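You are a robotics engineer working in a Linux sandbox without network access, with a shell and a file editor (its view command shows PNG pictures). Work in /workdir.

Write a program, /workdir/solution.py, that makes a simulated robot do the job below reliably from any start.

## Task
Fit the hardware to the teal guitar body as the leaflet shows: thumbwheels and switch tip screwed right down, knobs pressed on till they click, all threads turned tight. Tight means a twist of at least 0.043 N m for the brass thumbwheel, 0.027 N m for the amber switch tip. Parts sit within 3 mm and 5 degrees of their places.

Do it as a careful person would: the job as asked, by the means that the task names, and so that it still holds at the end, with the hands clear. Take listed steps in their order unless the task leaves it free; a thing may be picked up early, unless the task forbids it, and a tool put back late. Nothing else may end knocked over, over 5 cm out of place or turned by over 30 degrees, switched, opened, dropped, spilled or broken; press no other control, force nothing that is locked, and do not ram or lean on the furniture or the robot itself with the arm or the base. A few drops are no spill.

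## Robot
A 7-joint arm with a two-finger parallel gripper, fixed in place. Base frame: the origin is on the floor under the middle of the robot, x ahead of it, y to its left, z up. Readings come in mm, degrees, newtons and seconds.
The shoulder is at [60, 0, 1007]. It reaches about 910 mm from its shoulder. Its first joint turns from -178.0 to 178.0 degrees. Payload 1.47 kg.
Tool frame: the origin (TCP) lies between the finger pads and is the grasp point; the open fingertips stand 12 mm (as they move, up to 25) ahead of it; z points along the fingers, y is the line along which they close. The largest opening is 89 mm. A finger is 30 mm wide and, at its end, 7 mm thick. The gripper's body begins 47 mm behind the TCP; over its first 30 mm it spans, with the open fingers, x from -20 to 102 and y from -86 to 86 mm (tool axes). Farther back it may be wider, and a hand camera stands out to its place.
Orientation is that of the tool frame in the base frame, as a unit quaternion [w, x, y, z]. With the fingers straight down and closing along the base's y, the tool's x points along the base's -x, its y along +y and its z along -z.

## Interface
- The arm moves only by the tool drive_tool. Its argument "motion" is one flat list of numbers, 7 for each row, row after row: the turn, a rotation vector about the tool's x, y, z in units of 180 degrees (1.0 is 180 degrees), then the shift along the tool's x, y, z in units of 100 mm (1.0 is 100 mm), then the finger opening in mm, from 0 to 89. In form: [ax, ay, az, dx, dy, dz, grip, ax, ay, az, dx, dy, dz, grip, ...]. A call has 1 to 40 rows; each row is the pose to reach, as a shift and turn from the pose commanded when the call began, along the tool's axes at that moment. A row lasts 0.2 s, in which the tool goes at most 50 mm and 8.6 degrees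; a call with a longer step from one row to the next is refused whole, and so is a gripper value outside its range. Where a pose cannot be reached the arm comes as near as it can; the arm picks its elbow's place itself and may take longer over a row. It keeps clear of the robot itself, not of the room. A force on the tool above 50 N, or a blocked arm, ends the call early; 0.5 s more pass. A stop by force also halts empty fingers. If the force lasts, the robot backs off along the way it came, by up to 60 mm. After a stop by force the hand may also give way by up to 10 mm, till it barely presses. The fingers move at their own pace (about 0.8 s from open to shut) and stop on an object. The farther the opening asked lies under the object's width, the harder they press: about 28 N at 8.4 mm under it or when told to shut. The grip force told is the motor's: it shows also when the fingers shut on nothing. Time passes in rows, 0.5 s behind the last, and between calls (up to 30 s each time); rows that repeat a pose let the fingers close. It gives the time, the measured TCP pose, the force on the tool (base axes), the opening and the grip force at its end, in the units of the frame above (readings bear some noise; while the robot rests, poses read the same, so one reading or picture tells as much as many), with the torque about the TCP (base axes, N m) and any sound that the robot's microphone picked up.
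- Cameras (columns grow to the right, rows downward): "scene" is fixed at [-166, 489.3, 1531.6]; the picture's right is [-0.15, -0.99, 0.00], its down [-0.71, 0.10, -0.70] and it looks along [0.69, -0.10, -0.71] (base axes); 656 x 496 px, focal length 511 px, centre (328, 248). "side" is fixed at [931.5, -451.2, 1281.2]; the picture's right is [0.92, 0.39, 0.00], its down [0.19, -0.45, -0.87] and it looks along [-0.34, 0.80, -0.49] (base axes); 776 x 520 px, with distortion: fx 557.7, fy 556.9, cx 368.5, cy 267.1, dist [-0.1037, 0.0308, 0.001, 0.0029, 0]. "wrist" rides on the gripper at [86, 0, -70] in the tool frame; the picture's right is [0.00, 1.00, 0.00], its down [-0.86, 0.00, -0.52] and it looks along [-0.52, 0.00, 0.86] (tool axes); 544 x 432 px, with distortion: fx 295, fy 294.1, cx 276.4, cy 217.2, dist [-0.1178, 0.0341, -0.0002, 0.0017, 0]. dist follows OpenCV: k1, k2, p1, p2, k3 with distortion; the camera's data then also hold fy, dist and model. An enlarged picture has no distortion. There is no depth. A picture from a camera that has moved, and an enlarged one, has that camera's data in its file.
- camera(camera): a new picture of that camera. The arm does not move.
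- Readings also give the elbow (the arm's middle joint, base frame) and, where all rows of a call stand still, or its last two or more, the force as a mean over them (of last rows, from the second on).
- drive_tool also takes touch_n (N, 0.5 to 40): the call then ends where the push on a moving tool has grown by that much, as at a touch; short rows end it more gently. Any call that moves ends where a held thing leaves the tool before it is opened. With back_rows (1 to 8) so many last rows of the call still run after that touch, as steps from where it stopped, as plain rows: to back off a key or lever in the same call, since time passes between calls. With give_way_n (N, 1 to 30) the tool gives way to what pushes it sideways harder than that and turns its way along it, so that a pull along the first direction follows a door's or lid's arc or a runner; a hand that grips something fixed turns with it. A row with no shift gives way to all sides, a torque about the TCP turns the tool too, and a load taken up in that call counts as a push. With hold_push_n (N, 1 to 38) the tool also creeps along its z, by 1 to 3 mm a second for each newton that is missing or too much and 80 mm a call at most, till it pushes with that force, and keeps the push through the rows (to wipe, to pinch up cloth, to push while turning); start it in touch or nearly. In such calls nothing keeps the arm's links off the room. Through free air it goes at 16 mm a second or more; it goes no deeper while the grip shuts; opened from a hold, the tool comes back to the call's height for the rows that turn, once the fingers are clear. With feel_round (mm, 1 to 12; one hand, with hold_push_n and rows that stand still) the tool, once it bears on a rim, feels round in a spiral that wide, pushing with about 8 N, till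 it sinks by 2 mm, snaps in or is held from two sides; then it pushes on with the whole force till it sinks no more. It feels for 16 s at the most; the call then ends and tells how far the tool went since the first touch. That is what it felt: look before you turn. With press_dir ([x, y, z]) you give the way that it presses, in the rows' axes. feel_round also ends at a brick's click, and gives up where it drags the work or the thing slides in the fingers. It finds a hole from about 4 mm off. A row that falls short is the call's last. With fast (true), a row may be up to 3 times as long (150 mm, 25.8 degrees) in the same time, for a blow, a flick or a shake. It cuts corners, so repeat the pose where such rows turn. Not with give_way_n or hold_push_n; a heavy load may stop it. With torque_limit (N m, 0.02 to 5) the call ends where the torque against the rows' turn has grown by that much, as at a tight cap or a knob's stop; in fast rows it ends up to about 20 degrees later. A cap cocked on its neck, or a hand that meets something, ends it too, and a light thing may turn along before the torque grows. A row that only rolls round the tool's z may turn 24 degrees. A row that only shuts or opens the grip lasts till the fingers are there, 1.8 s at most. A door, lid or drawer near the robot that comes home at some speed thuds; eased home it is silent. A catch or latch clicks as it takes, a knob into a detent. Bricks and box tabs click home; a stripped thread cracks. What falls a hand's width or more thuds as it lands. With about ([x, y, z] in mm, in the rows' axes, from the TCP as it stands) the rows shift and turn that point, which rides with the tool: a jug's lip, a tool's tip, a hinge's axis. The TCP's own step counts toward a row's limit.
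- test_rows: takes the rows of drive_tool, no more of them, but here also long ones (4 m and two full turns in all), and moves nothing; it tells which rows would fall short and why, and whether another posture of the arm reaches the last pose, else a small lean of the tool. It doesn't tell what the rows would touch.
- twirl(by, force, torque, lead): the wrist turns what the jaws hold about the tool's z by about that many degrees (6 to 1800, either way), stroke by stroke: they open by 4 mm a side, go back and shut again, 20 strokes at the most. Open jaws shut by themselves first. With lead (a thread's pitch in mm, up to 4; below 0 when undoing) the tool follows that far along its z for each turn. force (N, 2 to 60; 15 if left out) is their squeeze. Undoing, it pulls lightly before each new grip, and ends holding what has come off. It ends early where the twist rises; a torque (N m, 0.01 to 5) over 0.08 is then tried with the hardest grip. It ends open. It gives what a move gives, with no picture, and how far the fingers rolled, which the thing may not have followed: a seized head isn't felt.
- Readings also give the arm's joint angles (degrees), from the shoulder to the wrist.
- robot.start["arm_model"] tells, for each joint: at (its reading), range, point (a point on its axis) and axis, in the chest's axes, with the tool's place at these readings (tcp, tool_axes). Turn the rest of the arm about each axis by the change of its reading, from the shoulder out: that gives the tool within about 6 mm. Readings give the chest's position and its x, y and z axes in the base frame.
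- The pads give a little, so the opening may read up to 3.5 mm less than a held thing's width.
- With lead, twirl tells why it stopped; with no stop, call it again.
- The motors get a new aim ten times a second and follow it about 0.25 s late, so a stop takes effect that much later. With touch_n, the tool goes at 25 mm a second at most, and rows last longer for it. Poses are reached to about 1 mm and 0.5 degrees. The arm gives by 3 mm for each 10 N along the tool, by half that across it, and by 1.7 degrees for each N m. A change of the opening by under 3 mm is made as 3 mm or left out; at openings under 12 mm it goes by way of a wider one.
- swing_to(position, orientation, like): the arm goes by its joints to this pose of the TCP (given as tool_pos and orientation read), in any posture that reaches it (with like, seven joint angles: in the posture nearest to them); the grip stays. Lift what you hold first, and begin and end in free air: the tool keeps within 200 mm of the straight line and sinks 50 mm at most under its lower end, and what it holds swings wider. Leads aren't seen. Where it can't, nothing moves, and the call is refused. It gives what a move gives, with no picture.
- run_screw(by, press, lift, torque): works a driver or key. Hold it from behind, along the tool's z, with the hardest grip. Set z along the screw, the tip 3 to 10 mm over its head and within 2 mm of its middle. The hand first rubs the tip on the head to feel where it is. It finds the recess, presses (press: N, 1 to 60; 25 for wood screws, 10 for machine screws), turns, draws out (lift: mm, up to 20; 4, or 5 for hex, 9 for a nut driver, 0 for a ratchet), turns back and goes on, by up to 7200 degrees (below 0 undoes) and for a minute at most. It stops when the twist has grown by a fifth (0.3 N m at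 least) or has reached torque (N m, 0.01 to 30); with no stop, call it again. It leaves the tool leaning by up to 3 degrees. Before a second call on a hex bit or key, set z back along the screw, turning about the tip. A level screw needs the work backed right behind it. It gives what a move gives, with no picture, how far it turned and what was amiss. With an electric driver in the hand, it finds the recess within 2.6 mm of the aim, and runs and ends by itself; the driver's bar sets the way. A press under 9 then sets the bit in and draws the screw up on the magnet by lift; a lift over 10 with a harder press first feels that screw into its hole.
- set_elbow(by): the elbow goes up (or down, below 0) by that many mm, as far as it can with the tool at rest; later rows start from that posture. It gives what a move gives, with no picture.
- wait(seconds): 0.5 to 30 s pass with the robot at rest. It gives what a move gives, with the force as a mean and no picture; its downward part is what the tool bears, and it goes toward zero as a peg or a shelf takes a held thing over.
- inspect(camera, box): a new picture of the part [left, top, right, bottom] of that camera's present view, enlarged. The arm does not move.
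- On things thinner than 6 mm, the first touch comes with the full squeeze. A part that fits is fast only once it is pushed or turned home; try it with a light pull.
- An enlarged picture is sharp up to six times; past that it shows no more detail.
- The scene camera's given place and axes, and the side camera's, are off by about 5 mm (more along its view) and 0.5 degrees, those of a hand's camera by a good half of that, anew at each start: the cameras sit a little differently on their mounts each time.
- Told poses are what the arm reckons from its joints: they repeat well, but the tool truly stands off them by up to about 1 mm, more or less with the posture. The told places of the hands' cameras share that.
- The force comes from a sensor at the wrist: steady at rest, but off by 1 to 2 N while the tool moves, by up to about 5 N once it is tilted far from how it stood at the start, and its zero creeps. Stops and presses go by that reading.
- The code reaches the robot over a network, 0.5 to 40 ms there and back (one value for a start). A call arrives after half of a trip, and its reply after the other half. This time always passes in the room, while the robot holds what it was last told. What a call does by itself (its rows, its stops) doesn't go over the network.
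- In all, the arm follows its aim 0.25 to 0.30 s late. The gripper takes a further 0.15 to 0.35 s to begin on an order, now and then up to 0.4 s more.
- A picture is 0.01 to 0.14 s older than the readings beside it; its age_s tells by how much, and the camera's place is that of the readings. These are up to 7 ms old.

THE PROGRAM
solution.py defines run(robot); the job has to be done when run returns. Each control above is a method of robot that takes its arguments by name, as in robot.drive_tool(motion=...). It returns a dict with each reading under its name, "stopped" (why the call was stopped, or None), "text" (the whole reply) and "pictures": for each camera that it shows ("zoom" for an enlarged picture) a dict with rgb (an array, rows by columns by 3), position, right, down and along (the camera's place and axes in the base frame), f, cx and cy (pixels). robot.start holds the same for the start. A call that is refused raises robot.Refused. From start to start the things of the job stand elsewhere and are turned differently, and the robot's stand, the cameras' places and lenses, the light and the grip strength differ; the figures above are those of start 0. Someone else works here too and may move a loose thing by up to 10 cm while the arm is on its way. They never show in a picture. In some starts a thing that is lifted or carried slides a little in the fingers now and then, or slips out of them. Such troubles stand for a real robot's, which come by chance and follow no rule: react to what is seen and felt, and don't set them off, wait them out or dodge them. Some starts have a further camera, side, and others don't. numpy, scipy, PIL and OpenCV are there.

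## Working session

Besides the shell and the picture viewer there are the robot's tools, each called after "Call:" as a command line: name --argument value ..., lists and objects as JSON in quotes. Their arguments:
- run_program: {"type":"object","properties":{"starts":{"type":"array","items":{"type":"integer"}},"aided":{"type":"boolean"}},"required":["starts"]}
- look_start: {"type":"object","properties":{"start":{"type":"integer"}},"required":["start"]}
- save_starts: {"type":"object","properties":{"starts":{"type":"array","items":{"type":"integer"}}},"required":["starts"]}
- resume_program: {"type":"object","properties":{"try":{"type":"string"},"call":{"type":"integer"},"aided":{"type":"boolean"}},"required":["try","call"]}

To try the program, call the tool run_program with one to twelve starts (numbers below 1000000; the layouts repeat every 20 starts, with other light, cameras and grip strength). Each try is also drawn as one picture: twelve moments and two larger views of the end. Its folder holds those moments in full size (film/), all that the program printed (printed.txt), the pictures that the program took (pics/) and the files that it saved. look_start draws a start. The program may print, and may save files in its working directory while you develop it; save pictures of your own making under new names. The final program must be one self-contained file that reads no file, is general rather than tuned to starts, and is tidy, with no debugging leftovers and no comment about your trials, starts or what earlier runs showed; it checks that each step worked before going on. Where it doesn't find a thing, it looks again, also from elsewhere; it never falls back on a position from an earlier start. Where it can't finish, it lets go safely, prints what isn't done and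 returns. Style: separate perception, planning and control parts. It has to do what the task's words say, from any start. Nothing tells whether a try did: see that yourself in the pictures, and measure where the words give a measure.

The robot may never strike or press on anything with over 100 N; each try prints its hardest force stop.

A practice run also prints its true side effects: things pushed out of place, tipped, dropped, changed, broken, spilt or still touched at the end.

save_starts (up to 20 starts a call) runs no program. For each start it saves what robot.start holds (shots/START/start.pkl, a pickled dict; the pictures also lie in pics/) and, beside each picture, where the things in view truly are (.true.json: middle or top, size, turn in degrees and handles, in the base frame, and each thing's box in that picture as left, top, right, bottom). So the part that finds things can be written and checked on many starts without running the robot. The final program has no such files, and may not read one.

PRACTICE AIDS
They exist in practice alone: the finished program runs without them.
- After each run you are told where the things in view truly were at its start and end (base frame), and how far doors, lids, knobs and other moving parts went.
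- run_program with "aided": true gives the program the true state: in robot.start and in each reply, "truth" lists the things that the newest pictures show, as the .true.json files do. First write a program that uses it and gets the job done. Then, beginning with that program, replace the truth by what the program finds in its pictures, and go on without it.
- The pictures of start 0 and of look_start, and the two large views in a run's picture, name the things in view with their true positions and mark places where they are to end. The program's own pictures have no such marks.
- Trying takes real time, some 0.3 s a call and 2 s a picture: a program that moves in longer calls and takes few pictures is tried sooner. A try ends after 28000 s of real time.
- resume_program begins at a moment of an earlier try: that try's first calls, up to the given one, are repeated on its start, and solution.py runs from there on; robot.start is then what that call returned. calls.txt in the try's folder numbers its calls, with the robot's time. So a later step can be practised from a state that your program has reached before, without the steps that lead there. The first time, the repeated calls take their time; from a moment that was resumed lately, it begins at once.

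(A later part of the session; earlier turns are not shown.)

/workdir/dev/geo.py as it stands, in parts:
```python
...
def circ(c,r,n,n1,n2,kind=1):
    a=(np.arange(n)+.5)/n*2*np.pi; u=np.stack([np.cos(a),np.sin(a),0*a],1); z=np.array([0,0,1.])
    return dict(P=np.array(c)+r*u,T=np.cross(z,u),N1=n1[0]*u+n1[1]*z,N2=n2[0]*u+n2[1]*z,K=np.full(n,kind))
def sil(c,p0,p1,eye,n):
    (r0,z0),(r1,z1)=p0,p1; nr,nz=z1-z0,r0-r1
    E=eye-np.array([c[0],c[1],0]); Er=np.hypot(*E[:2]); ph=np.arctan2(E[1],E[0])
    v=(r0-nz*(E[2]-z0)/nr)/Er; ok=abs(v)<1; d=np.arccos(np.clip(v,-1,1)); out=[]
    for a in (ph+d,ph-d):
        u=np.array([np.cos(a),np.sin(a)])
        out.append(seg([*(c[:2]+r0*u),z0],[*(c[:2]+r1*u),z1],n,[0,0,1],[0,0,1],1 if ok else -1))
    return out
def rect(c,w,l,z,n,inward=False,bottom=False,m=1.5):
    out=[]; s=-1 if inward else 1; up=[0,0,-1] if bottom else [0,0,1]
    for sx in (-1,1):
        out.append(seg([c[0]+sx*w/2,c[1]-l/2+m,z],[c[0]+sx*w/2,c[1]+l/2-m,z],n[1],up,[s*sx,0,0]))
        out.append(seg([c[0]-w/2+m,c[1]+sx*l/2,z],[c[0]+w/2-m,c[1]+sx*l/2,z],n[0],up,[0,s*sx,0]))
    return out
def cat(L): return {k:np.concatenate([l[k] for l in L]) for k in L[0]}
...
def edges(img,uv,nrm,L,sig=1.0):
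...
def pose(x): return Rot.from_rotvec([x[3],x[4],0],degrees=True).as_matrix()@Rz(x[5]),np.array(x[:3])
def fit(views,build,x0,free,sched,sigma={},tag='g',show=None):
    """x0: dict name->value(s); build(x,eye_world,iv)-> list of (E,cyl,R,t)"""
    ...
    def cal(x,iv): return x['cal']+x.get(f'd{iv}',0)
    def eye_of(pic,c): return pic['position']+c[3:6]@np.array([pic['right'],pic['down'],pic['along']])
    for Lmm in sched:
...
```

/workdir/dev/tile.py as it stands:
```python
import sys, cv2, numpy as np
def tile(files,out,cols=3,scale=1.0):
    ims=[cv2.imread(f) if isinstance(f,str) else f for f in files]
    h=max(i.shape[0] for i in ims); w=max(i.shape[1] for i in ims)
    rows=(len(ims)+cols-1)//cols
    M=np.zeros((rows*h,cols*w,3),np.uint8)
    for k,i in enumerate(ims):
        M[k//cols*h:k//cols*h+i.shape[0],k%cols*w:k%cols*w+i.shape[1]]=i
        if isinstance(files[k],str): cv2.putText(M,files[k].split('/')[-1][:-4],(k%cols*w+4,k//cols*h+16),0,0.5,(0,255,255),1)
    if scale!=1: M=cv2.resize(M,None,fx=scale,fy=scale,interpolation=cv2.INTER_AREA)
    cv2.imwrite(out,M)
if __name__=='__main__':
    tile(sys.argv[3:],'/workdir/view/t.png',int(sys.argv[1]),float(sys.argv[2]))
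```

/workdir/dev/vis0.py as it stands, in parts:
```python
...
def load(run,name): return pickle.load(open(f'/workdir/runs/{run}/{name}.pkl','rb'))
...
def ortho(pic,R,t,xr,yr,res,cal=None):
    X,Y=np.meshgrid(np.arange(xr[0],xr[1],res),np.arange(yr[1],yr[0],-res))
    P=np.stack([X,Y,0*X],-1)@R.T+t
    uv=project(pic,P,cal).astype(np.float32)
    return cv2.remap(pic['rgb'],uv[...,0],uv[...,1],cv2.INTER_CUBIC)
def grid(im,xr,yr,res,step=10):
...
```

View /workdir/view/g.png

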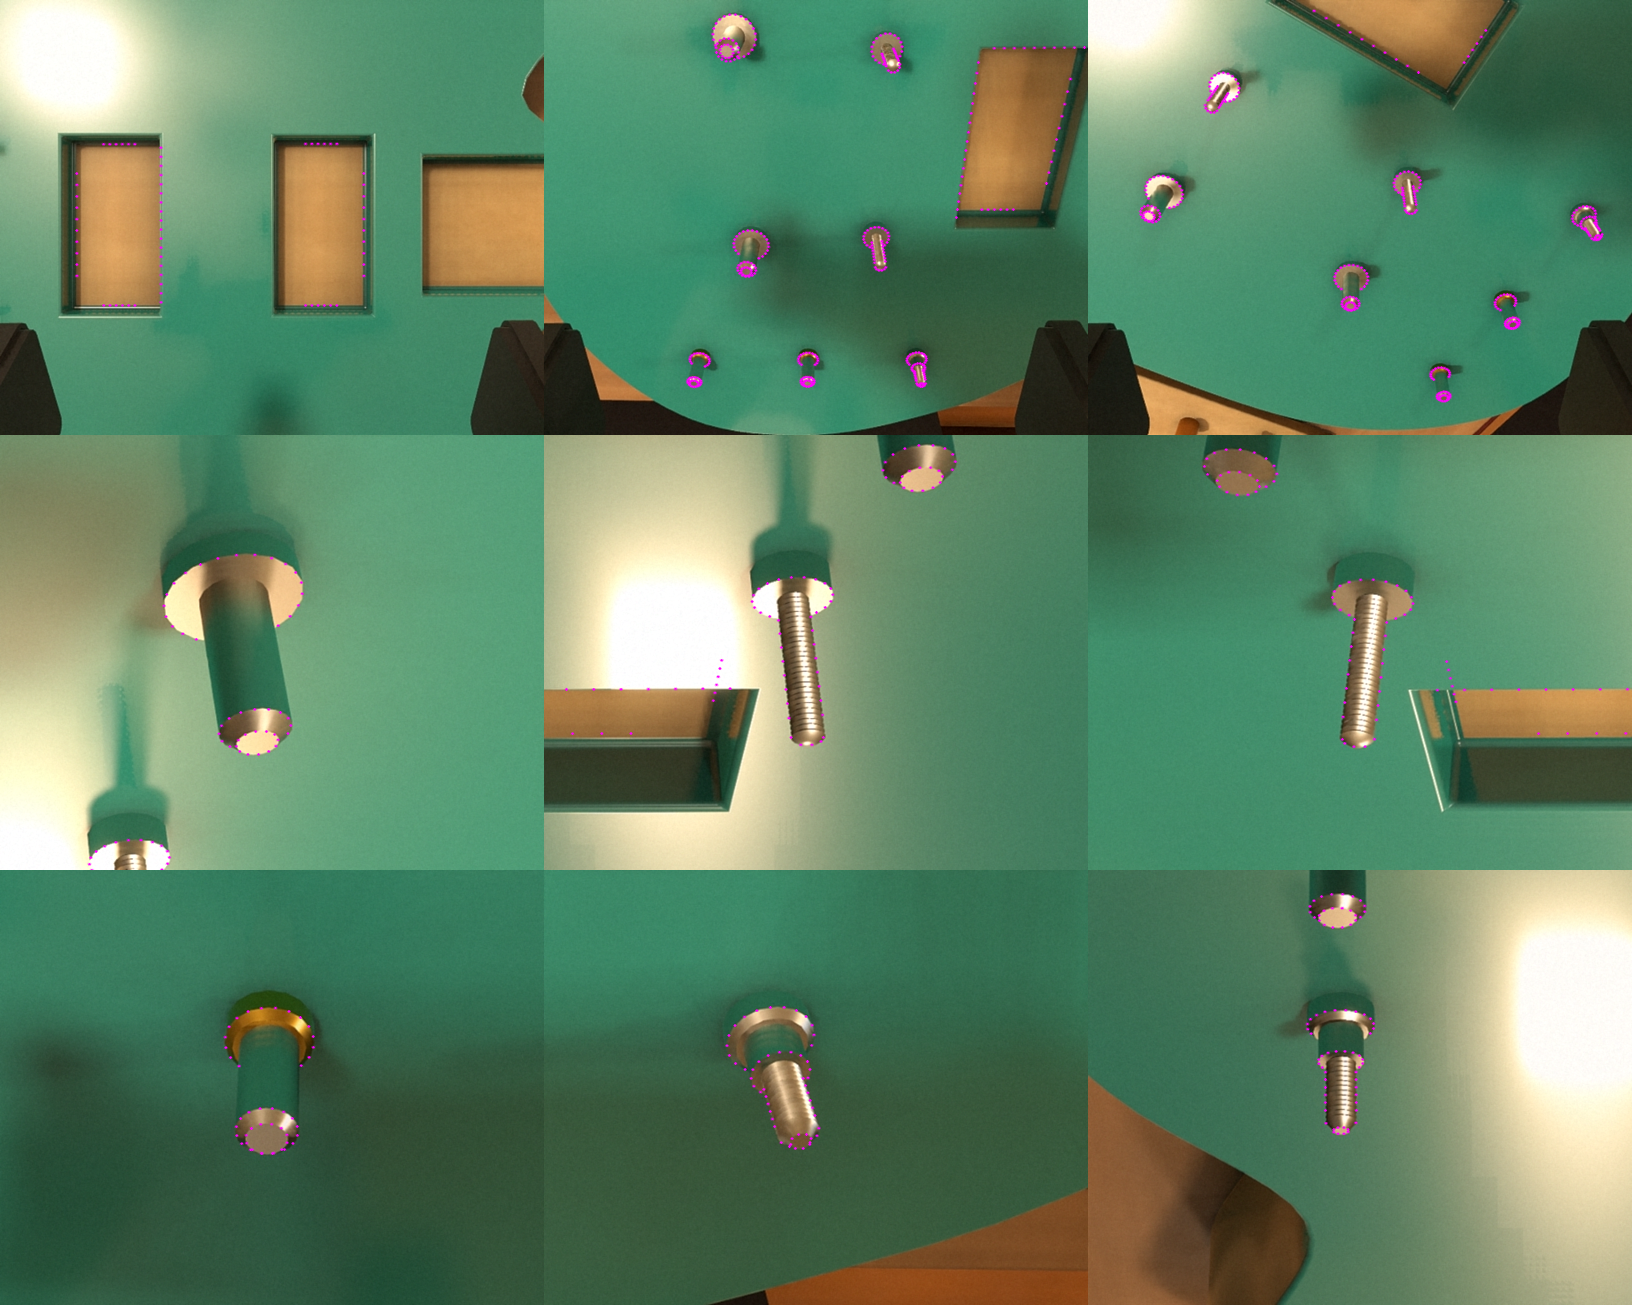

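```bash
cd /workdir; cat > dev/g2.py <<'EOF'
from geo import *
import sys
cal=pickle.load(open('g1.pkl','rb'))['cal']
A=lambda ks:[load('004_start4',f'v{k}')['pic'] for k in ks]
B=lambda ks:[load('005_start4',f'v{k}')['pic'] for k in ks]
def box(w,l,z0,z1,n,m=1.5):
    return rect([0,0],w,l,z1,n,m=m)+rect([0,0],w,l,z0,n,bottom=True,m=m)
def lathe(prof,e,n=40,sharp=()):
    L=[]; p=np.array(prof,float); d=np.diff(p,axis=0); N=np.stack([d[:,1],-d[:,0]],1)
    for i in range(1,len(p)-1): L.append(circ([0,0,p[i,1]],p[i,0],n,N[i-1],N[i],1 if i in sharp else 0))
    for i in range(len(d)):
        if abs(d[i,1])>1e-6 and p[i,0]>0 : L+=sil(np.zeros(2),p[i],p[i+1],e,6 if i==1 else 1)
    return L
def mk(fn,names):
    def build(x,eye):
        out=[]
        for nme in names:
            R,t=pose(x[nme]); out.append((cat(fn(x['d'],R.T@(eye-t))),[],R,t))
        return out
    return build
def bar(d,e):
    w,l,h,hy,hr=d; return box(w,l,0,h,(4,20))+[circ([0,s*hy,h],hr,16,(0,1),(-1,0)) for s in(-1,1)]
def plate(d,e):
    w,l,h,hy,hr=d; return box(w,l,0,h,(8,25))+[circ([0,s*hy,h],hr,16,(0,1),(-1,0)) for s in(-1,0,1)]
def ring(d,e):
    w,l,h,wi,li=d; return box(w,l,0,h,(10,20))+rect([0,0],wi,li,h,(8,16),True)
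def pickup(d,e):
    w,l,b,dx,dy,dr,dz=d
    L=rect([0,0],w,l,26-b,(8,16),m=4)
    for s in L: s['N1']=s['N1']+s['N2']; s['K'][:]=0
    M=rect([0,0],w-2*b,l-2*b,26,(8,16),m=4)
    for s in M: s['N2']=s['N1']+s['N2']; s['K'][:]=0
    return L+M+[circ([sx*dx,k*dy,dz],dr,10,(0,1),(1,0)) for sx in(-1,1) for k in np.arange(6)-2.5]
def wheel(d,e):
    r,h,hr=d; return lathe([(0,0),(r,0),(r,h),(0,h)],e,sharp=(1,2))+[circ([0,0,h],hr,12,(0,1),(-1,0))]
def knob(d,e):
    r,h,rd,H=d; a=np.linspace(0,np.pi/2,6)[1:]
    return lathe([(0,0),(r,0),(r,h)]+[(rd*np.cos(t),h+(H-h)*np.sin(t)) for t in a],e,sharp=(1,))
def tip(d,e):
    r0,r,h,H=d; a=np.linspace(0,np.pi/2,8)[1:]
    return lathe([(0,0),(r0,0),(r,h)]+[(r*np.cos(t),h+(H-h)*np.sin(t)) for t in a],e,sharp=(1,))
J=dict(
 bridge=(bar,[14,88,12,37,2.8],dict(a=[478,219,748.5,0,0,3]),A([15,19,23])+B([17]),[0,1,2,3]),
 tail=(bar,[18,102,13,41,4.3],dict(a=[524,222,748.5,0,0,3]),A([15,19,23])+B([18]) [:0]+B([17])[:0],[0,1,2]),
 plate=(plate,[32,140,3,50,5],dict(a=[332,212,756.5,0,0,3]),A([17,21,25]),[0,1,2]),
 ring=(ring,[47,92,7.5,39,71],dict(a=[370,-410,748.5,0,0,-90]),A([29,33,37]),[0,1,2]),
 pickup=(pickup,[38,70,1,9,10.2,2.5,26],dict(a=[490,-410,748,0,0,-90],b=[536,-487,748,0,0,63]),A([27,31,35]),[0,1,2]),
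 wheel=(wheel,[10,5,2.2],dict(a=[432,257,755.5,0,0,0],b=[436,177,755.5,0,0,0]),A([15,19,23])+B([15]),[0,1,2,3]),
 knob=(knob,[9.8,15.5,9.5,19],dict(a=[386,215,748.5,0,0,0],b=[383,269,748.5,0,0,0]),A([17,21,25])+B([13]),[0,1,2,3]),
 tip=(tip,[6,6,13,19],dict(a=[389,160,748.5,0,0,0]),A([17,21,25])+B([14]),[0,1,2,3]),
)
ims=[]
for n in sys.argv[1:]:
    fn,d,ps,V,show=J[n]; print('==',n)
    sg={k:[2,2,1,.1,.1,2] for k in ps}
    x=fit(V,mk(fn,list(ps)),dict(cal=cal,d=d,**ps),list(ps),[2,1],sg)
    x=fit(V,mk(fn,list(ps)),x,list(ps)+['d'],[1,.7,.5],sg,tag='g_'+n)
EOF
cd dev; time python3 g2.py bridge tail plate ring pickup wheel knob tip | grep -v '^[12] median\|^0.7'; python3 -c "
from tile import tile
tile(['/workdir/view/g_%s.png'%n for n in ('pickup','ring')]+[__import__('cv2').imread('/workdir/view/g_tail.png')],'/workdir/view/t1.png',1)
import cv2
tile([cv2.imread('/workdir/view/g_%s.png'%n)[432:,:544] for n in ('bridge','wheel','knob','tip')],'/workdir/view/t2.png',2)"
```

```text
== bridge
a [ 4.7863e+02  2.1809e+02  7.4683e+02 -7.0000e-02 -3.0000e-02  3.0200e+00]
0.5 median 0.094 286
a [ 4.7851e+02  2.1805e+02  7.4554e+02 -9.0000e-02  6.0000e-02  3.0000e+00]
d [13.43 87.84 13.01 37.13  2.86]
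== tail
a [ 5.2451e+02  2.2054e+02  7.4771e+02 -3.0000e-02  3.0000e-02  3.0300e+00]
0.5 median 0.11 291
a [ 5.2448e+02  2.2054e+02  7.4726e+02 -2.1000e-01  2.5000e-01  3.0500e+00]
d [ 17.27 101.42  13.76  40.95   4.3 ]
== plate
a [ 3.3269e+02  2.1051e+02  7.5614e+02 -1.0000e-01 -3.0000e-02  2.9800e+00]
0.5 median 0.072 393
a [ 3.3271e+02  2.1052e+02  7.5665e+02 -1.7000e-01  3.0000e-02  2.9900e+00]
d [ 31.94 139.82   2.48  50.03   5.25]
== ring
a [ 3.6992e+02 -4.1123e+02  7.4851e+02  7.0000e-02  5.0000e-02 -9.0070e+01]
0.5 median 0.039 389
a [ 3.6991e+02 -4.1114e+02  7.4838e+02  9.0000e-02  1.1000e-01 -9.0040e+01]
d [46.79 91.83  7.48 39.48 71.52]
== pickup
a [ 4.8977e+02 -4.1127e+02  7.4823e+02 -8.0000e-02 -1.8000e-01 -9.0160e+01]
b [ 5.3572e+02 -4.8838e+02  7.4814e+02  2.0000e-02  4.0000e-02  6.2930e+01]
0.5 median 0.061 855
a [ 4.8991e+02 -4.1134e+02  7.4807e+02 -1.0000e-01 -1.6000e-01 -9.0100e+01]
b [ 5.3572e+02 -4.8840e+02  7.4831e+02 -4.0000e-02  9.0000e-02  6.2700e+01]
d [37.38 69.31  1.71  9.03 10.    2.41 26.43]
== wheel
a [ 4.3235e+02  2.5594e+02  7.5487e+02  1.0000e-02 -1.0000e-02 -0.0000e+00]
b [ 4.3681e+02  1.7602e+02  7.5572e+02 -0.0000e+00  1.0000e-02 -0.0000e+00]
0.5 median 0.127 554
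a [ 4.3234e+02  2.5595e+02  7.5500e+02  5.0000e-02 -5.0000e-02 -0.0000e+00]
b [ 4.3681e+02  1.7600e+02  7.5583e+02  2.0000e-02  3.0000e-02 -0.0000e+00]
d [10.04  4.94  1.57]
== knob
a [ 3.8665e+02  2.1335e+02  7.4833e+02 -1.0000e-02 -0.0000e+00 -7.0000e-02]
b [3.8374e+02 2.6835e+02 7.4782e+02 0.0000e+00 1.0000e-02 6.0000e-02]
0.5 median 0.11 366
a [ 3.8664e+02  2.1338e+02  7.4850e+02 -3.0000e-02  0.0000e+00 -1.6000e-01]
b [ 3.8373e+02  2.6835e+02  7.4810e+02 -1.0000e-02  4.0000e-02  6.0000e-02]
d [ 9.76 15.16  9.56 18.94]
== tip
a [ 3.8957e+02  1.5850e+02  7.4898e+02  7.0000e-02 -3.0000e-02 -0.0000e+00]
0.5 median 0.12 231
a [ 3.8958e+02  1.5848e+02  7.4847e+02  8.0000e-02 -8.0000e-02 -0.0000e+00]
d [ 5.97  6.11 13.33 19.9 ]
real	0m12.355s
user	0m14.146s
sys	0m0.176s
```

View /workdir/view/t2.png

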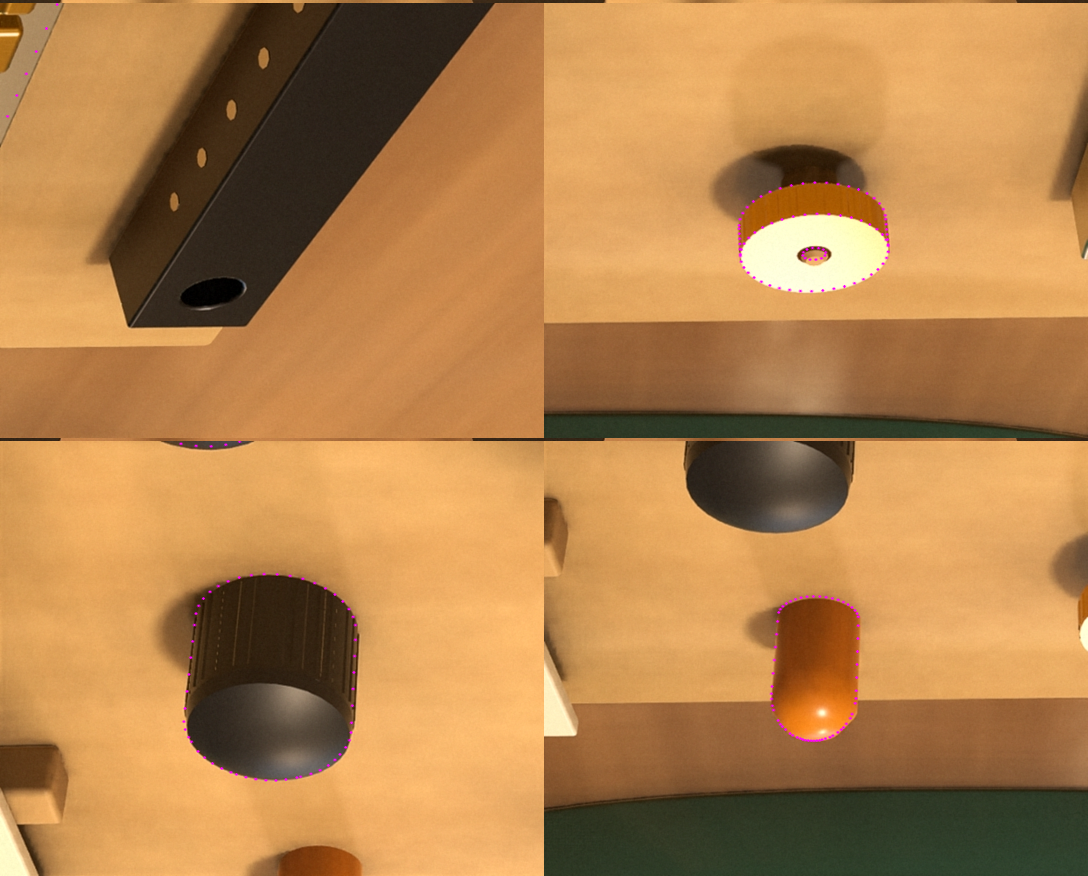

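```bash
mkdir -p /workdir/src; cd /workdir/src; cat > a_geometry.py <<'EOF'
"""Fits the hardware to the guitar body in the order of the leaflet.

Lengths are in mm, angles in degrees, and poses are 4 x 4 matrices in the base
frame. The file has five parts: geometry, perception, planning, control, the job.
"""
import itertools
from dataclasses import dataclass, field

import cv2
import numpy as np
from scipy.ndimage import gaussian_filter1d
from scipy.spatial import ConvexHull
from scipy.spatial.transform import Rotation


# =============================================================================
# Geometry: poses, and the shapes of the guitar, its hardware and the hand
# =============================================================================

def shift(x=0.0, y=0.0, z=0.0):
    pose = np.eye(4)
    pose[:3, 3] = x, y, z
    return pose


def turn(x=0.0, y=0.0, z=0.0):
    """The pose that turns by this rotation vector."""
    pose = np.eye(4)
    pose[:3, :3] = Rotation.from_rotvec([x, y, z], degrees=True).as_matrix()
    return pose


def step_pose(step):
    """The pose for six numbers: a shift, then a rotation vector."""
    return shift(*step[:3]) @ turn(*step[3:])


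def pose_step(pose):
    return np.r_[pose[:3, 3], Rotation.from_matrix(pose[:3, :3]).as_rotvec(degrees=True)]


def inverse(pose):
    back = np.eye(4)
    back[:3, :3] = pose[:3, :3].T
    back[:3, 3] = -pose[:3, :3].T @ pose[:3, 3]
    return back


def apply(pose, points):
    return np.asarray(points, float) @ pose[:3, :3].T + pose[:3, 3]


def unit(vectors):
    return vectors / (np.linalg.norm(vectors, axis=-1, keepdims=True) + 1e-12)


def wrap(angle, period=360.0):
    return (angle + period / 2) % period - period / 2


def heading(vector):
    return float(np.degrees(np.arctan2(vector[1], vector[0])))


def tilt(pose):
    """The angle between the pose's z axis and straight up."""
    return float(np.degrees(np.arccos(np.clip(pose[2, 2], -1, 1))))


def box_corners(xs, ys, zs):
    return np.array(list(itertools.product(xs, ys, zs)), float)


def circle_points(radius, z, centre=(0, 0), count=48):
    angle = np.linspace(0, 2 * np.pi, count, endpoint=False)
    return np.c_[centre[0] + radius * np.cos(angle), centre[1] + radius * np.sin(angle),
                 np.full(count, float(z))]


def rectangle_points(half_x, half_y, z, centre=(0, 0)):
    signs = np.array([(-1, -1), (1, -1), (1, 1), (-1, 1)])
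    return np.c_[signs * (half_x, half_y) + centre, np.full(4, float(z))]


def turned_points(profile, centre=(0, 0)):
    """Points of the solid that a profile of (radius, z) pairs sweeps about z."""
    return np.vstack([circle_points(radius, z, centre, 40) for radius, z in profile])


def resample(corners, spacing, least=12):
    """Evenly spaced points of a closed polygon, with its direction at each."""
    sides = np.roll(corners, -1, axis=0) - corners
    lengths = np.linalg.norm(sides, axis=1)
    ends = np.cumsum(lengths)
    count = max(least, int(ends[-1] / spacing))
    along = (np.arange(count) + 0.5) * ends[-1] / count
    side = np.searchsorted(ends, along)
    directions = unit(sides[side])
    return corners[side] + directions * (along - ends[side] + lengths[side])[:, None], directions


class Solid:
    """The convex hull of some points."""

    def __init__(self, points):
        hull = ConvexHull(points)
        self.points = hull.points[hull.vertices]
        self.planes = np.unique(np.round(hull.equations, 5), axis=0)
        self.centre = (self.points.min(0) + self.points.max(0)) / 2
        self.radius = np.linalg.norm(self.points - self.centre, axis=1).max()

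    def silhouette(self, eye, spacing):
        along = unit(self.centre - eye)
        across = unit(np.cross(along, np.eye(3)[np.argmin(abs(along))]))
        rays = self.points - eye
        flat = np.c_[rays @ across, rays @ np.cross(along, across)] / (rays @ along)[:, None]
        order = cv2.convexHull((flat * 1000).astype(np.float32), returnPoints=False)
        return resample(self.points[order.ravel()], spacing)

    def hides(self, points, eye, margin):
        """Which points the solid, grown by the margin, hides from the eye."""
        rays = eye - points
        miss = np.linalg.norm(np.cross(self.centre - points, unit(rays)), axis=1)
        hidden = miss < self.radius + 2 * abs(margin)
        if hidden.any():
            height = points[hidden] @ self.planes[:, :3].T + self.planes[:, 3] - margin
            slope = rays[hidden] @ self.planes[:, :3].T
            cross = -height / np.where(abs(slope) < 1e-9, 1e-9, slope)
            enter = np.where(slope <= -1e-9, cross, 0).max(1).clip(0)
            hidden[hidden] = enter < np.where(slope > -1e-9, cross, 1).min(1).clip(None, 1)
        return hidden

    def distance(self, points):
        """A lower bound of each point's distance; below zero inside."""
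        return (points @ self.planes[:, :3].T + self.planes[:, 3]).max(1)


class Shape:
    """A rigid thing as it shows in pictures: creases, and solids with silhouettes."""

    def __init__(self, creases=(), rounded=(), solids=(), spacing=1.5):
        samples = [resample(np.asarray(crease, float), spacing) for crease in creases]
        self.points = np.vstack([s[0] for s in samples] + [np.zeros((0, 3))])
        self.directions = np.vstack([s[1] for s in samples] + [np.zeros((0, 3))])
        self.rounded = [Solid(points) for points in rounded]
        self.solids = self.rounded + [Solid(points) for points in solids]
        self.spacing = spacing

    def hides(self, points, eye, margin):
        hidden = np.zeros(len(points), bool)
        for solid in self.solids:
            hidden |= solid.hides(points, eye, margin)
        return hidden

    def distance(self, points):
        return np.min([solid.distance(points) for solid in self.solids], axis=0)

    def contour(self, eye):
        """The edge points seen from the eye, and the edges' directions there."""
        outlines = [solid.silhouette(eye, self.spacing) for solid in self.rounded]
        points = np.vstack([self.points] + [o[0] for o in outlines])
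        directions = np.vstack([self.directions] + [o[1] for o in outlines])
        seen = ~self.hides(points, eye, -0.15)
        return points[seen], directions[seen]


def box_creases(half_x, half_y, height):
    """Top and bottom rims, and the four upright edges."""
    foot, top = rectangle_points(half_x, half_y, 0), rectangle_points(half_x, half_y, height)
    uprights = [np.array([a, b]) for a, b in zip(foot, top)] if height > 9 else []
    return [foot, top] + uprights


def bar_shape(half_x, half_y, height, holes, hole_radius, studs=()):
    creases = box_creases(half_x, half_y, height)
    creases += [circle_points(hole_radius, height, (0, y)) for y in holes]
    block = box_corners((-half_x, half_x), (-half_y, half_y), (0, height))
    return Shape(creases, rounded=studs, solids=[block])


def pickup_shape():
    ball = 2 * unit(box_corners(*[np.linspace(-1, 1, 6)] * 3))
    cover = (box_corners((-17, 17), (-33, 33), (2, 24))[:, None] + ball).reshape(-1, 3)
    poles = [circle_points(2.4, 26.3, (x, y)) for x in (-9, 9) for y in range(-25, 26, 10)]
    return Shape(poles, rounded=[cover])


def ring_shape():
    walls = [box_corners((s * 19.75, s * 23.5), (-46, 46), (0, 7.4)) for s in (-1, 1)]
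    walls += [box_corners((-23.5, 23.5), (s * 35.75, s * 46), (0, 7.4)) for s in (-1, 1)]
    return Shape(box_creases(23.4, 45.9, 7.4) + box_creases(19.75, 35.75, 7.4), solids=walls)


def dome(radius, base, height):
    return [(radius * np.cos(a), base + height * np.sin(a)) for a in np.linspace(0, 1.5, 8)]


# The guitar's frame lies on its top, in the middle of the bridge pickup's cavity,
# with x toward the neck.
BODY_HEIGHT = 42.0
BOARD_HEIGHT = 8.0
CAVITIES = ((0, 0), (85, 0))
BRIDGE_POSTS = ((-52, 37), (-52, -37))
TAIL_STUDS = ((-102, 41), (-102, -41))
POT_SHAFTS = ((-80, -105), (-130, -105))
SWITCH_POST = (-30, -105)


def guitar_shape():
    creases, rounded, solids = [], [], []
    for centre in CAVITIES:
        creases.append(rectangle_points(19.85, 35.85, -1.2, centre))
        rims = [rectangle_points(19.85 + out, 35.85 + out, z, centre)
                for out, z in ((0, -16), (0, -1.2), (1.2, 0), (9, 0))]
        solids += [np.vstack([rim[[k - 1, k]] for rim in rims]) for k in range(4)]
    for centre in BRIDGE_POSTS:
        creases.append(circle_points(5, 4, centre))
        rounded.append(turned_points([(2, 4), (2, 23), (0.6, 24)], centre))
    for centre in TAIL_STUDS:
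        creases += [circle_points(r, z, centre) for r, z in ((7, 3), (3.45, 19.4), (2, 21))]
        solids.append(turned_points([(3.45, 3), (3.45, 19.4), (2, 21)], centre))
    for centre in POT_SHAFTS:
        creases += [circle_points(r, z, centre) for r, z in ((4.5, 2.8), (3, 15.9), (2, 17))]
        solids.append(turned_points([(3, 3), (3, 15.9), (2, 17)], centre))
    creases += [circle_points(r, z, SWITCH_POST) for r, z in ((4.5, 2.8), (3, 8), (1, 18))]
    rounded.append(turned_points([(2, 8), (2, 16.7), (1, 18)], SWITCH_POST))
    solids.append(turned_points([(3, 3), (3, 8)], SWITCH_POST))
    return Shape(creases, rounded, solids)


GUITAR = guitar_shape()
PICKUP = pickup_shape()
RING = ring_shape()
BRIDGE = bar_shape(6.9, 43.9, 10.7, (-37, 37), 2.8,
                   [box_corners((-2, 2), (y - 3.8, y + 3.8), (10.7, 14.2))
                    for y in 10.4 * (np.arange(6) - 2.5)])
TAILPIECE = bar_shape(8.9, 50.9, 12.9, (-41, 41), 4.3)
PLATE = bar_shape(16, 70, 3, (-50, 0, 50), 5.25)
WHEEL = Shape([circle_points(10, 5), circle_points(2.2, 5)],
              [turned_points([(10, 0), (10, 5)])], spacing=1.0)
KNOB = Shape([], [turned_points([(9.8, 0), (9.8, 14)] + dome(9.6, 15, 3.9))], spacing=1.0)
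TIP = Shape([], [turned_points([(6, 0)] + dome(6, 13.2, 6.1))], spacing=0.7)


def fingertip_reach(opening):
    """How far the fingertips stand ahead of the TCP; they swing on 55 mm links."""
    return float(np.sqrt(55 ** 2 - (opening / 2 - 9) ** 2) - 30)


def hand_blocks(opening):
    """The hand as boxes in the tool frame: pads, finger backs, links, body, camera."""
    tip, half = fingertip_reach(opening), opening / 2
    blocks = [((-38, 38), (-52, 52), (-175, -47)), ((60, 104), (-22, 22), (-100, -55))]
    for s in (-1, 1):
        blocks += [((-15, 15), (s * half, s * (half + 7)), (tip - 42, tip)),
                   ((-8, 8), (s * half, s * (half + 13)), (tip - 42, tip - 7)),
                   ((-15, 15), (s * half, s * (half + 42)), (-90, tip - 40))]
    return blocks
EOF
cat > b_perception.py <<'EOF'


# =============================================================================
# Perception
# =============================================================================

class View:
    """An enlarged (so undistorted) picture and the camera that took it."""

    def __init__(self, picture, mount_error=None, blockers=()):
        self.image = np.asarray(picture['rgb'], np.float32)
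        self.size = np.array(self.image.shape[1::-1])
        self.focal = float(picture['f'])
        self.centre = np.array([picture['cx'], picture['cy']]) - 0.5
        axes = np.array([picture['right'], picture['down'], picture['along']], float).T
        self.told = shift(*picture['position'])
        self.told[:3, :3] = Rotation.from_matrix(axes).as_matrix()
        self.pose = self.told if mount_error is None else self.told @ mount_error
        self.blockers = list(blockers)
        grain = cv2.Laplacian(self.image[:, :, 1], cv2.CV_32F)
        self.faint = 1.5 + 0.3 * float(np.median(abs(grain)))

    def pixels(self, local):
        """Pixels of points that are given in the camera's frame."""
        return self.focal * local[..., :2] / np.maximum(local[..., 2:], 1.0) + self.centre

    def project(self, points):
        return self.pixels(apply(inverse(self.pose), points))

    def shows(self, points):
        """Which points lie in the picture, and behind none of its blockers."""
        pixels = self.project(points)
        seen = ((pixels > 4) & (pixels < self.size - 5)).all(1)
        for shape, pose in self.blockers:
            back = inverse(pose)
            seen[seen] = ~shape.hides(apply(back, points[seen]), apply(back, self.pose[:3, 3]), 0.7)
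        return seen

    def sample(self, pixels):
        pixels = pixels.astype(np.float32)
        return cv2.remap(self.image, pixels[..., 0], pixels[..., 1], cv2.INTER_LINEAR,
                         borderMode=cv2.BORDER_REPLICATE)

    def edge_offsets(self, pixels, normals, reach):
        """How far along each normal the likeliest edge lies, and whether there is one."""
        steps = np.arange(-np.ceil(reach) - 3, np.ceil(reach) + 3.1, 0.5)
        line = pixels[:, None] + steps[:, None] * normals[:, None]
        sideways = (normals[:, ::-1] * (-1, 1))[:, None]
        strips = [self.sample(line + k * sideways) for k in (-1.5, -0.5, 0.5, 1.5)]
        profile = gaussian_filter1d(np.mean(strips, axis=0), 2.0, axis=1, order=1)
        slope = 2 * np.linalg.norm(profile, axis=2)
        askew = gaussian_filter1d(strips[3] - strips[0], 2.0, axis=1)
        aligned = np.linalg.norm(askew, axis=2) / 3 < 0.6 * slope
        peak = np.zeros_like(aligned)
        peak[:, 1:-1] = (slope[:, 1:-1] > slope[:, :-2]) & (slope[:, 1:-1] >= slope[:, 2:])
        peak &= aligned & (abs(steps) <= reach) & (slope > self.faint)
        merit = peak * np.sqrt(slope) * np.exp(-(steps / reach) ** 2)
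        rows, best = np.arange(len(pixels)), merit.argmax(1).clip(1, len(steps) - 2)
        before, top, after = (slope[rows, best + k] for k in (-1, 0, 1))
        fine = 0.25 * (before - after) / np.minimum(before - 2 * top + after, -1e-6)
        return steps[best] + fine.clip(-0.25, 0.25), merit.max(1) > 0


@dataclass
class Edges:
    """The edge points of a shape in one view, matched with the picture's edges."""
    view: View
    points: np.ndarray      # in the shape's frame
    normals: np.ndarray     # in the picture
    targets: np.ndarray     # pixels where the edges were found
    found: np.ndarray
    scale: float            # pixels for a mm

    def misfit(self, pose):
        pixels = self.view.project(apply(pose, self.points))
        return ((self.targets - pixels) * self.normals).sum(1)

    def slopes(self, pose):
        """How the edges move with a step of the shape, and with one of the camera."""
        to_camera = inverse(self.view.pose) @ pose
        local = apply(to_camera, self.points)
        depth = local[:, 2:]
        pull = self.view.focal / depth * np.c_[
            self.normals, -(self.normals * local[:, :2] / depth).sum(1)]
        own = pull @ to_camera[:3, :3]
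        return np.c_[own, np.radians(np.cross(self.points, own)),
                     -pull, -np.radians(np.cross(local, pull))]


def visible_contour(shape, pose, view):
    """The shape's edge points that the view shows, their pixels and their normals there."""
    points, directions = shape.contour(apply(inverse(pose), view.pose[:3, 3]))
    seen = view.shows(apply(pose, points))
    points, directions = points[seen], directions[seen]
    pixels = view.project(apply(pose, points))
    along = unit(view.project(apply(pose, points + 0.1 * directions)) - pixels)
    return points, pixels, along[:, ::-1] * (-1, 1)


def match_edges(shape, pose, view, reach):
    points, pixels, normals = visible_contour(shape, pose, view)
    if len(points) < 6:
        return None
    scale = view.focal / np.median(apply(inverse(view.pose) @ pose, points)[:, 2])
    offsets, found = view.edge_offsets(pixels, normals, max(1.5, reach * scale))
    return Edges(view, points, normals, pixels + offsets[:, None] * normals, found, scale)


@dataclass
class Fit:
    pose: np.ndarray
    score: float    # the share of the visible edge points that lie on an edge
    count: int      # how many edge points were visible


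def fit_shape(shape, guess, views, doubt, reaches=(2.0, 1.0, 0.6, 0.4), mount_doubt=None):
    """Moves the shape from the guess till its edges lie on those of the pictures.

    doubt tells how far off the guess may be, for a shift along and a turn about
    each of the shape's axes. With mount_doubt the views' common mount error is
    fitted too, and the views' poses are updated.
    """
    pose = guess
    count = 6 if mount_doubt is None else 12
    stiffness = np.r_[doubt, mount_doubt or ()] ** -2.0
    for reach in reaches:
        matches = [m for m in (match_edges(shape, pose, v, reach) for v in views) if m]
        if not matches:
            return Fit(guess, 0.0, 0)
        for _ in range(4):
            strayed = np.r_[pose_step(inverse(guess) @ pose),
                            pose_step(inverse(views[0].told) @ views[0].pose)][:count]
            normal, pull = np.diag(stiffness), -stiffness * strayed
            for match in matches:
                misfit, slopes = match.misfit(pose), match.slopes(pose)[:, :count]
                spread = max(0.4, reach * match.scale / 3)
                noise = 1.0 + 0.3 * match.scale
                weights = match.found / (1 + (misfit / spread) ** 2) / noise ** 2
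                normal += slopes.T @ (slopes * weights[:, None])
                pull += slopes.T @ (misfit * weights)
            step = np.linalg.solve(normal, pull)
            pose = pose @ step_pose(step[:6])
            if mount_doubt:
                for view in views:
                    view.pose = view.pose @ step_pose(step[6:])
    hits = np.concatenate([m.found & (abs(m.misfit(pose)) < 0.5 + 0.2 * m.scale) for m in matches])
    return Fit(pose, float(hits.mean()), len(hits))
EOF
cat > ../dev/lib.py <<'EOF'
import glob, pickle, sys, json, time, os
sys.path.insert(0,'/workdir/dev')
for f in sorted(glob.glob('/workdir/src/[a-z]_*.py')): exec(compile(open(f).read(),f,'exec'))
from tile import tile
np.set_printoptions(suppress=True,precision=2,linewidth=160)
def load(run,name): return pickle.load(open(glob.glob(f'/workdir/runs/{run}*/{name}.pkl')[0],'rb'))
def overlay(view,items,zoom=1):
    im=view.image[:,:,::-1].astype(np.uint8).copy()
    if zoom!=1: im=cv2.resize(im,None,fx=zoom,fy=zoom,interpolation=cv2.INTER_CUBIC)
    for shape,pose in items:
        m=match_edges(shape,pose,view,0.5)
        if m is None: continue
        ok=m.found&(abs(m.misfit(pose))<0.5+0.2*m.scale)
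        for u,o in zip((view.project(apply(pose,m.points))+.5)*zoom-.5,ok):
            cv2.circle(im,(int(u[0]*16),int(u[1]*16)),12,(255,0,255) if o else (255,255,0),-1,cv2.LINE_AA,4)
    return im
EOF
cat > ../dev/t1.py <<'EOF'
from lib import *
D=[load('004',f'v{k}') for k in (1,3,5,7,9,11,13)]+[load('005',f'v{k}') for k in (1,2,3,5,6,7,9,10,11)]
def tool(d):
    T=shift(*d['p']); T[:3,:3]=d['R']; return T
def hand(w): return Shape(solids=[box_corners(*b) for b in hand_blocks(w) if b[0][0]<50])
for off in (0,0.5,1):
    V=[View(d['pic'],step_pose([2.4,-.6,-3,-.05,-.19,.41]),[(hand(89),tool(d))]) for d in D]
    for v in V: v.centre+=off-0.0
    t=time.time()
    f=fit_shape(GUITAR,shift(420.6,-110.6,782.6)@turn(z=-88.4),V,[3,3,3,.2,.2,2],(1,.6,.4,.4),[3,3,3,.3,.3,.3])
    r=np.concatenate([(lambda m:m.misfit(f.pose)[m.found])(match_edges(GUITAR,f.pose,v,.4)) for v in V])
    print(off,time.time()-t,pose_step(f.pose),f.score,f.count,pose_step(inverse(V[0].told)@V[0].pose),np.median(abs(r)))
    if off==0:
        cal=inverse(V[0].told)@V[0].pose
        for v in V: 
            g=fit_shape(GUITAR,f.pose,[v],[1,1,.3,.05,.05,.2],(.6,.4)); print('   ',pose_step(inverse(f.pose)@g.pose),round(g.score,2),g.count,v.faint)
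        tile([overlay(V[i],[(GUITAR,f.pose)]) for i in (0,1,3,8,12,15)],'/workdir/view/t.png',3)
pickle.dump(cal,open('cal4.pkl','wb'))
EOF
cd ../dev; python3 t1.py
```

```text
0 0.4979872703552246 [ 420.57 -110.66  782.58   -0.17   -0.13  -88.42] 0.8310163731850478 3237 [ 2.48 -0.37 -2.82  0.08 -0.23  0.43] 0.40541348233333696
    [-0.21 -0.28  0.4  -0.   -0.01  0.12] 0.83 296 2.4
    [ 0.04 -0.   -0.13  0.01 -0.01  0.01] 0.82 462 2.4
    [ 0.29  0.09  0.22 -0.    0.    0.05] 0.83 339 2.4
    [-0.21 -0.03 -0.23  0.01 -0.01  0.02] 0.8 406 2.4
    [ 0.09 -0.03  0.16 -0.01 -0.01 -0.04] 0.93 366 2.4
    [ 0.06 -0.03  0.08 -0.   -0.01 -0.02] 0.76 471 2.4
    [-0.03  0.02 -0.1  -0.    0.01  0.05] 0.97 277 2.4
    [-0.04 -0.05 -0.01 -0.    0.    0.  ] 0.97 64 2.4
    [-0.01 -0.05  0.02 -0.   -0.    0.02] 0.88 119 2.4
    [-0.13 -0.09  0.03  0.   -0.    0.02] 0.98 120 2.4
    [ 0.    0.02 -0.    0.   -0.   -0.  ] 0.92 38 2.4
    [-0.05  0.07 -0.01  0.   -0.   -0.01] 0.89 38 2.4
    [-0.07  0.09 -0.02  0.   -0.   -0.01] 0.93 56 2.4
    [ 0.13  0.11  0.02 -0.    0.   -0.  ] 1.0 38 2.4
    [ 0.04  0.15 -0.    0.    0.    0.01] 0.93 68 2.4
    [ 0.13  0.14 -0.03  0.    0.    0.01] 0.95 78 2.4
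0.5 0.5090761184692383 [ 420.61 -110.62  783.01   -0.19   -0.16  -88.4 ] 0.8264360716491661 3238 [ 2.24 -0.24 -3.14  0.02 -0.14  0.44] 0.38591117038986333
1 0.4608945846557617 [ 420.65 -110.57  783.39   -0.22   -0.18  -88.38] 0.8204018547140649 3235 [ 2.04 -0.1  -3.45 -0.03 -0.05  0.44] 0.39582147076403007
```

```bash
cd /workdir/dev; cat > t2.py <<'EOF'
from lib import *
def reg(a,b):
    # shift of a relative to the warp of b (b has the greater f)
    h,w=a['rgb'].shape[:2]; U,Vv=np.meshgrid(np.arange(w,dtype=float),np.arange(h,dtype=float))
    K=np.array([[a['f'],0,a['cx']],[0,a.get('fy',a['f']),a['cy']],[0,0,1]])
    xy=cv2.undistortPoints(np.stack([U,Vv],-1).reshape(-1,1,2),K,np.array(a.get('dist',np.zeros(5)))).reshape(h,w,2)
    q=(xy*b['f']+[b['cx'],b['cy']]).astype(np.float32); s=b['f']/a['f']
    B=cv2.GaussianBlur(b['rgb'].astype(np.float32).mean(2),(0,0),s*.8)
    W=cv2.remap(B,q[...,0],q[...,1],cv2.INTER_LINEAR); m=((q>25)&(q<[520,405])).all(2)
    A=a['rgb'].astype(np.float32).mean(2)
    ys,xs=np.nonzero(m); sl=np.s_[ys.min()+3:ys.max()-3,xs.min()+3:xs.max()-3]
    _,M=cv2.findTransformECC(W[sl],A[sl],np.eye(2,3,dtype=np.float32),cv2.MOTION_TRANSLATION,(3,100,1e-6),None,3)
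    return M[:,2]/(1-1/s),s
for a,b in ((12,13),(12,14),(12,15),(12,17),(0,1),(4,5)): print(reg(load('005',f'v{a}')['pic'],load('005',f'v{b}')['pic']))
for a,b in ((14,15),(16,17),(26,27)): print(reg(load('004',f'v{a}')['pic'],load('004',f'v{b}')['pic']))
EOF
python3 t2.py
```

```text
(array([-0.43, -0.28], dtype=float32), 5.943050847457627)
(array([-0.33, -0.36], dtype=float32), 5.912203389830508)
(array([-0.32, -0.43], dtype=float32), 5.972542372881356)
(array([-0.22, -0.64], dtype=float32), 5.559322033898305)
(array([-0.22, -0.21], dtype=float32), 5.8254237288135595)
(array([-0.29, -0.2 ], dtype=float32), 5.69186440677966)
(array([-0.4 , -0.09], dtype=float32), 1.920677966101695)
(array([-0.44, -0.06], dtype=float32), 1.920677966101695)
(array([-0.41, -0.37], dtype=float32), 1.920677966101695)
```

```bash
cd /workdir/dev; cat > t3.py <<'EOF'
from lib import *
import vis0
cal=pose_step(pickle.load(open('cal4.pkl','rb'))); cal=np.r_[cal[3:],cal[:3]]
G=shift(420.6,-110.65,782.6)@turn(z=-88.4)
xr,yr,res=(-230,260),(-190,190),0.5
acc=0;cnt=0;ims=[]
for k in (0,2,4,6,8,10,12):
    pic=load('004',f'v{k}')['pic']; pic=dict(pic); pic['cx']-=.4; pic['cy']-=.4
    X,Y=np.meshgrid(np.arange(xr[0],xr[1],res),np.arange(yr[1],yr[0],-res))
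    P=apply(G,np.stack([X,Y,0*X-.6],-1)); L=(P-pic['position'])@np.array([pic['right'],pic['down'],pic['along']]).T
    o=vis0.ortho(pic,G[:3,:3],apply(G,[0,0,-.6]),xr,yr,res,cal).astype(float)
    uv=vis0.project(pic,P,cal)
    ok=(o.sum(2)>200)&(np.hypot(L[...,0],L[...,1])<1.3*L[...,2])&(uv[...,1]<330)&(uv>3).all(2)&(uv[...,0]<540)
    teal=(o[...,1]>o[...,0]*.98)
    acc=acc+(teal&ok); cnt=cnt+ok
m=((acc/np.maximum(cnt,1))>.8).astype(np.uint8)
m=cv2.morphologyEx(m,cv2.MORPH_CLOSE,np.ones((7,7)))
c=max(cv2.findContours(m,cv2.RETR_EXTERNAL,cv2.CHAIN_APPROX_NONE)[0],key=len)
p=cv2.approxPolyDP(c,1.6,True)[:,0]
im=np.dstack([acc/np.maximum(cnt,1)*200]*3).astype(np.uint8); im[cnt==0]=(80,0,0); cv2.polylines(im,[p],True,(0,0,255),1)
cv2.imwrite('/workdir/view/t.png',vis0.grid(im,xr,yr,res,50))
Q=np.c_[xr[0]+p[:,0]*res,yr[1]-p[:,1]*res]; print(len(Q),Q.min(0),Q.max(0)); print([tuple(int(round(a)) for a in q) for q in Q])
EOF
python3 t3.py; grep -o '"name": "[a-z ]*\(leaflet\|board\)"[^}]*' ../shots/{4,16,7}/pics/*.true.json | cut -c1-220
```

```text
92 [-199.5 -162. ] [225.  161.5]
[(-174, 115), (-188, 89), (-192, 76), (-196, 56), (-199, 25), (-200, -3), (-198, -46), (-194, -68), (-182, -99), (-174, -112), (-162, -130), (-144, -147), (-136, -150), (-132, -154), (-114, -160), (-92, -162), (-74, -162), (-53, -158), (-26, -148), (6, -133), (30, -116), (45, -111), (61, -111), (76, -114), (111, -124), (134, -132), (150, -136), (160, -136), (168, -133), (178, -126), (186, -119), (188, -114), (190, -106), (186, -105), (186, -104), (184, -104), (184, -106), (180, -105), (172, -90), (172, -86), (172, -84), (176, -84), (188, -96), (185, -90), (174, -82), (170, -78), (167, -72), (164, -62), (165, -49), (179, -36), (183, -30), (180, -28), (175, -27), (172, -24), (140, -24), (139, -26),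 (128, -26), (126, -22), (124, -22), (124, 24), (126, 28), (183, 30), (180, 36), (166, 46), (164, 50), (164, 56), (172, 66), (188, 80), (199, 86), (214, 91), (214, 96), (224, 100), (225, 106), (222, 113), (214, 122), (200, 128), (184, 133), (170, 136), (152, 136), (138, 134), (76, 113), (61, 111), (47, 111), (34, 115), (2, 136), (-35, 152), (-65, 160), (-92, 162), (-120, 158), (-138, 150), (-151, 140), (-162, 129)]
../shots/4/pics/000_scene.true.json:"name": "guitar hardware leaflet", "centre": [794.0, -158.0, 873.0], "size": [420.0, 193.0, 265.0], "yaw": -84.0, "tilt": 0, "foot_top_z": [740.0, 1005.0], "box": [75, 83, 296, 295]
../shots/4/pics/000_scene.true.json:"name": "pickup board", "centre": [430.0, -450.0, 744.0], "size": [160.0, 240.0, 8.0], "yaw": -90.0, "tilt": 0, "foot_top_z": [740.0, 748.0], "box": [370, 206, 503, 252]
../shots/4/pics/000_side.true.json:"name": "guitar hardware leaflet", "centre": [794.0, -158.0, 873.0], "size": [420.0, 193.0, 265.0], "yaw": -84.0, "tilt": 0, "foot_top_z": [740.0, 1005.0], "box": [422, 166, 611, 333]
../shots/4/pics/000_side.true.json:"name": "pickup board", "centre": [430.0, -450.0, 744.0], "size": [160.0, 240.0, 8.0], "yaw": -90.0, "tilt": 0, "foot_top_z": [740.0, 748.0], "box": [336, 345, 511, 406]
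../shots/4/pics/000_wrist.true.json:"name": "guitar hardware leaflet", "centre": [794.0, -158.0, 873.0], "size": [420.0, 193.0, 265.0], "yaw": -84.0, "tilt": 0, "foot_top_z": [740.0, 1005.0], "box": [135, 240, 433, 423]
../shots/4/pics/000_wrist.true.json:"name": "pickup board", "centre": [430.0, -450.0, 744.0], "size": [160.0, 240.0, 8.0], "yaw": -90.0, "tilt": 0, "foot_top_z": [740.0, 748.0], "box": [-4, -10, 150, 178]
../shots/16/pics/000_scene.true.json:"name": "guitar hardware leaflet", "centre": [789.0, 61.0, 873.0], "size": [420.0, 193.0, 265.0], "yaw": -79.0, "tilt": 0, "foot_top_z": [740.0, 1005.0], "box": [146, 65, 363, 274]
../shots/16/pics/000_scene.true.json:"name": "pickup board", "centre": [480.0, -250.0, 744.0], "size": [160.0, 240.0, 8.0], "yaw": -90.0, "tilt": 0, "foot_top_z": [740.0, 748.0], "box": [403, 203, 541, 278]
../shots/16/pics/000_side.true.json:"name": "guitar hardware leaflet", "centre": [789.0, 61.0, 873.0], "size": [420.0, 193.0, 265.0], "yaw": -79.0, "tilt": 0, "foot_top_z": [740.0, 1005.0], "box": [185, 169, 355, 329]
../shots/16/pics/000_side.true.json:"name": "pickup board", "centre": [480.0, -250.0, 744.0], "size": [160.0, 240.0, 8.0], "yaw": -90.0, "tilt": 0, "foot_top_z": [740.0, 748.0], "box": [402, 272, 522, 303]
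../shots/16/pics/000_wrist.true.json:"name": "guitar hardware leaflet", "centre": [789.0, 61.0, 873.0], "size": [420.0, 193.0, 265.0], "yaw": -79.0, "tilt": 0, "foot_top_z": [740.0, 1005.0], "box": [166, 249, 450, 419]
../shots/16/pics/000_wrist.true.json:"name": "pickup board", "centre": [480.0, -250.0, 744.0], "size": [160.0, 240.0, 8.0], "yaw": -90.0, "tilt": 0, "foot_top_z": [740.0, 748.0], "box": [-5, 38, 163, 220]
../shots/7/pics/000_scene.true.json:"name": "hardware board", "centre": [225.0, 521.0, 750.0], "size": [160.0, 240.0, 21.0], "yaw": -38.0, "tilt": 0, "foot_top_z": [740.0, 761.0], "box": [99, 235, 214, 384]
../shots/7/pics/000_side.true.json:"name": "hardware board", "centre": [225.0, 521.0, 750.0], "size": [160.0, 240.0, 21.0], "yaw": -38.0, "tilt": 0, "foot_top_z": [740.0, 761.0], "box": [169, 369, 414, 484]
../shots/7/pics/000_wrist.true.json:"name": "hardware board", "centre": [225.0, 521.0, 750.0], "size": [160.0, 240.0, 21.0], "yaw": -38.0, "tilt": 0, "foot_top_z": [740.0, 761.0], "box": [291, 185, 466, 320]
```

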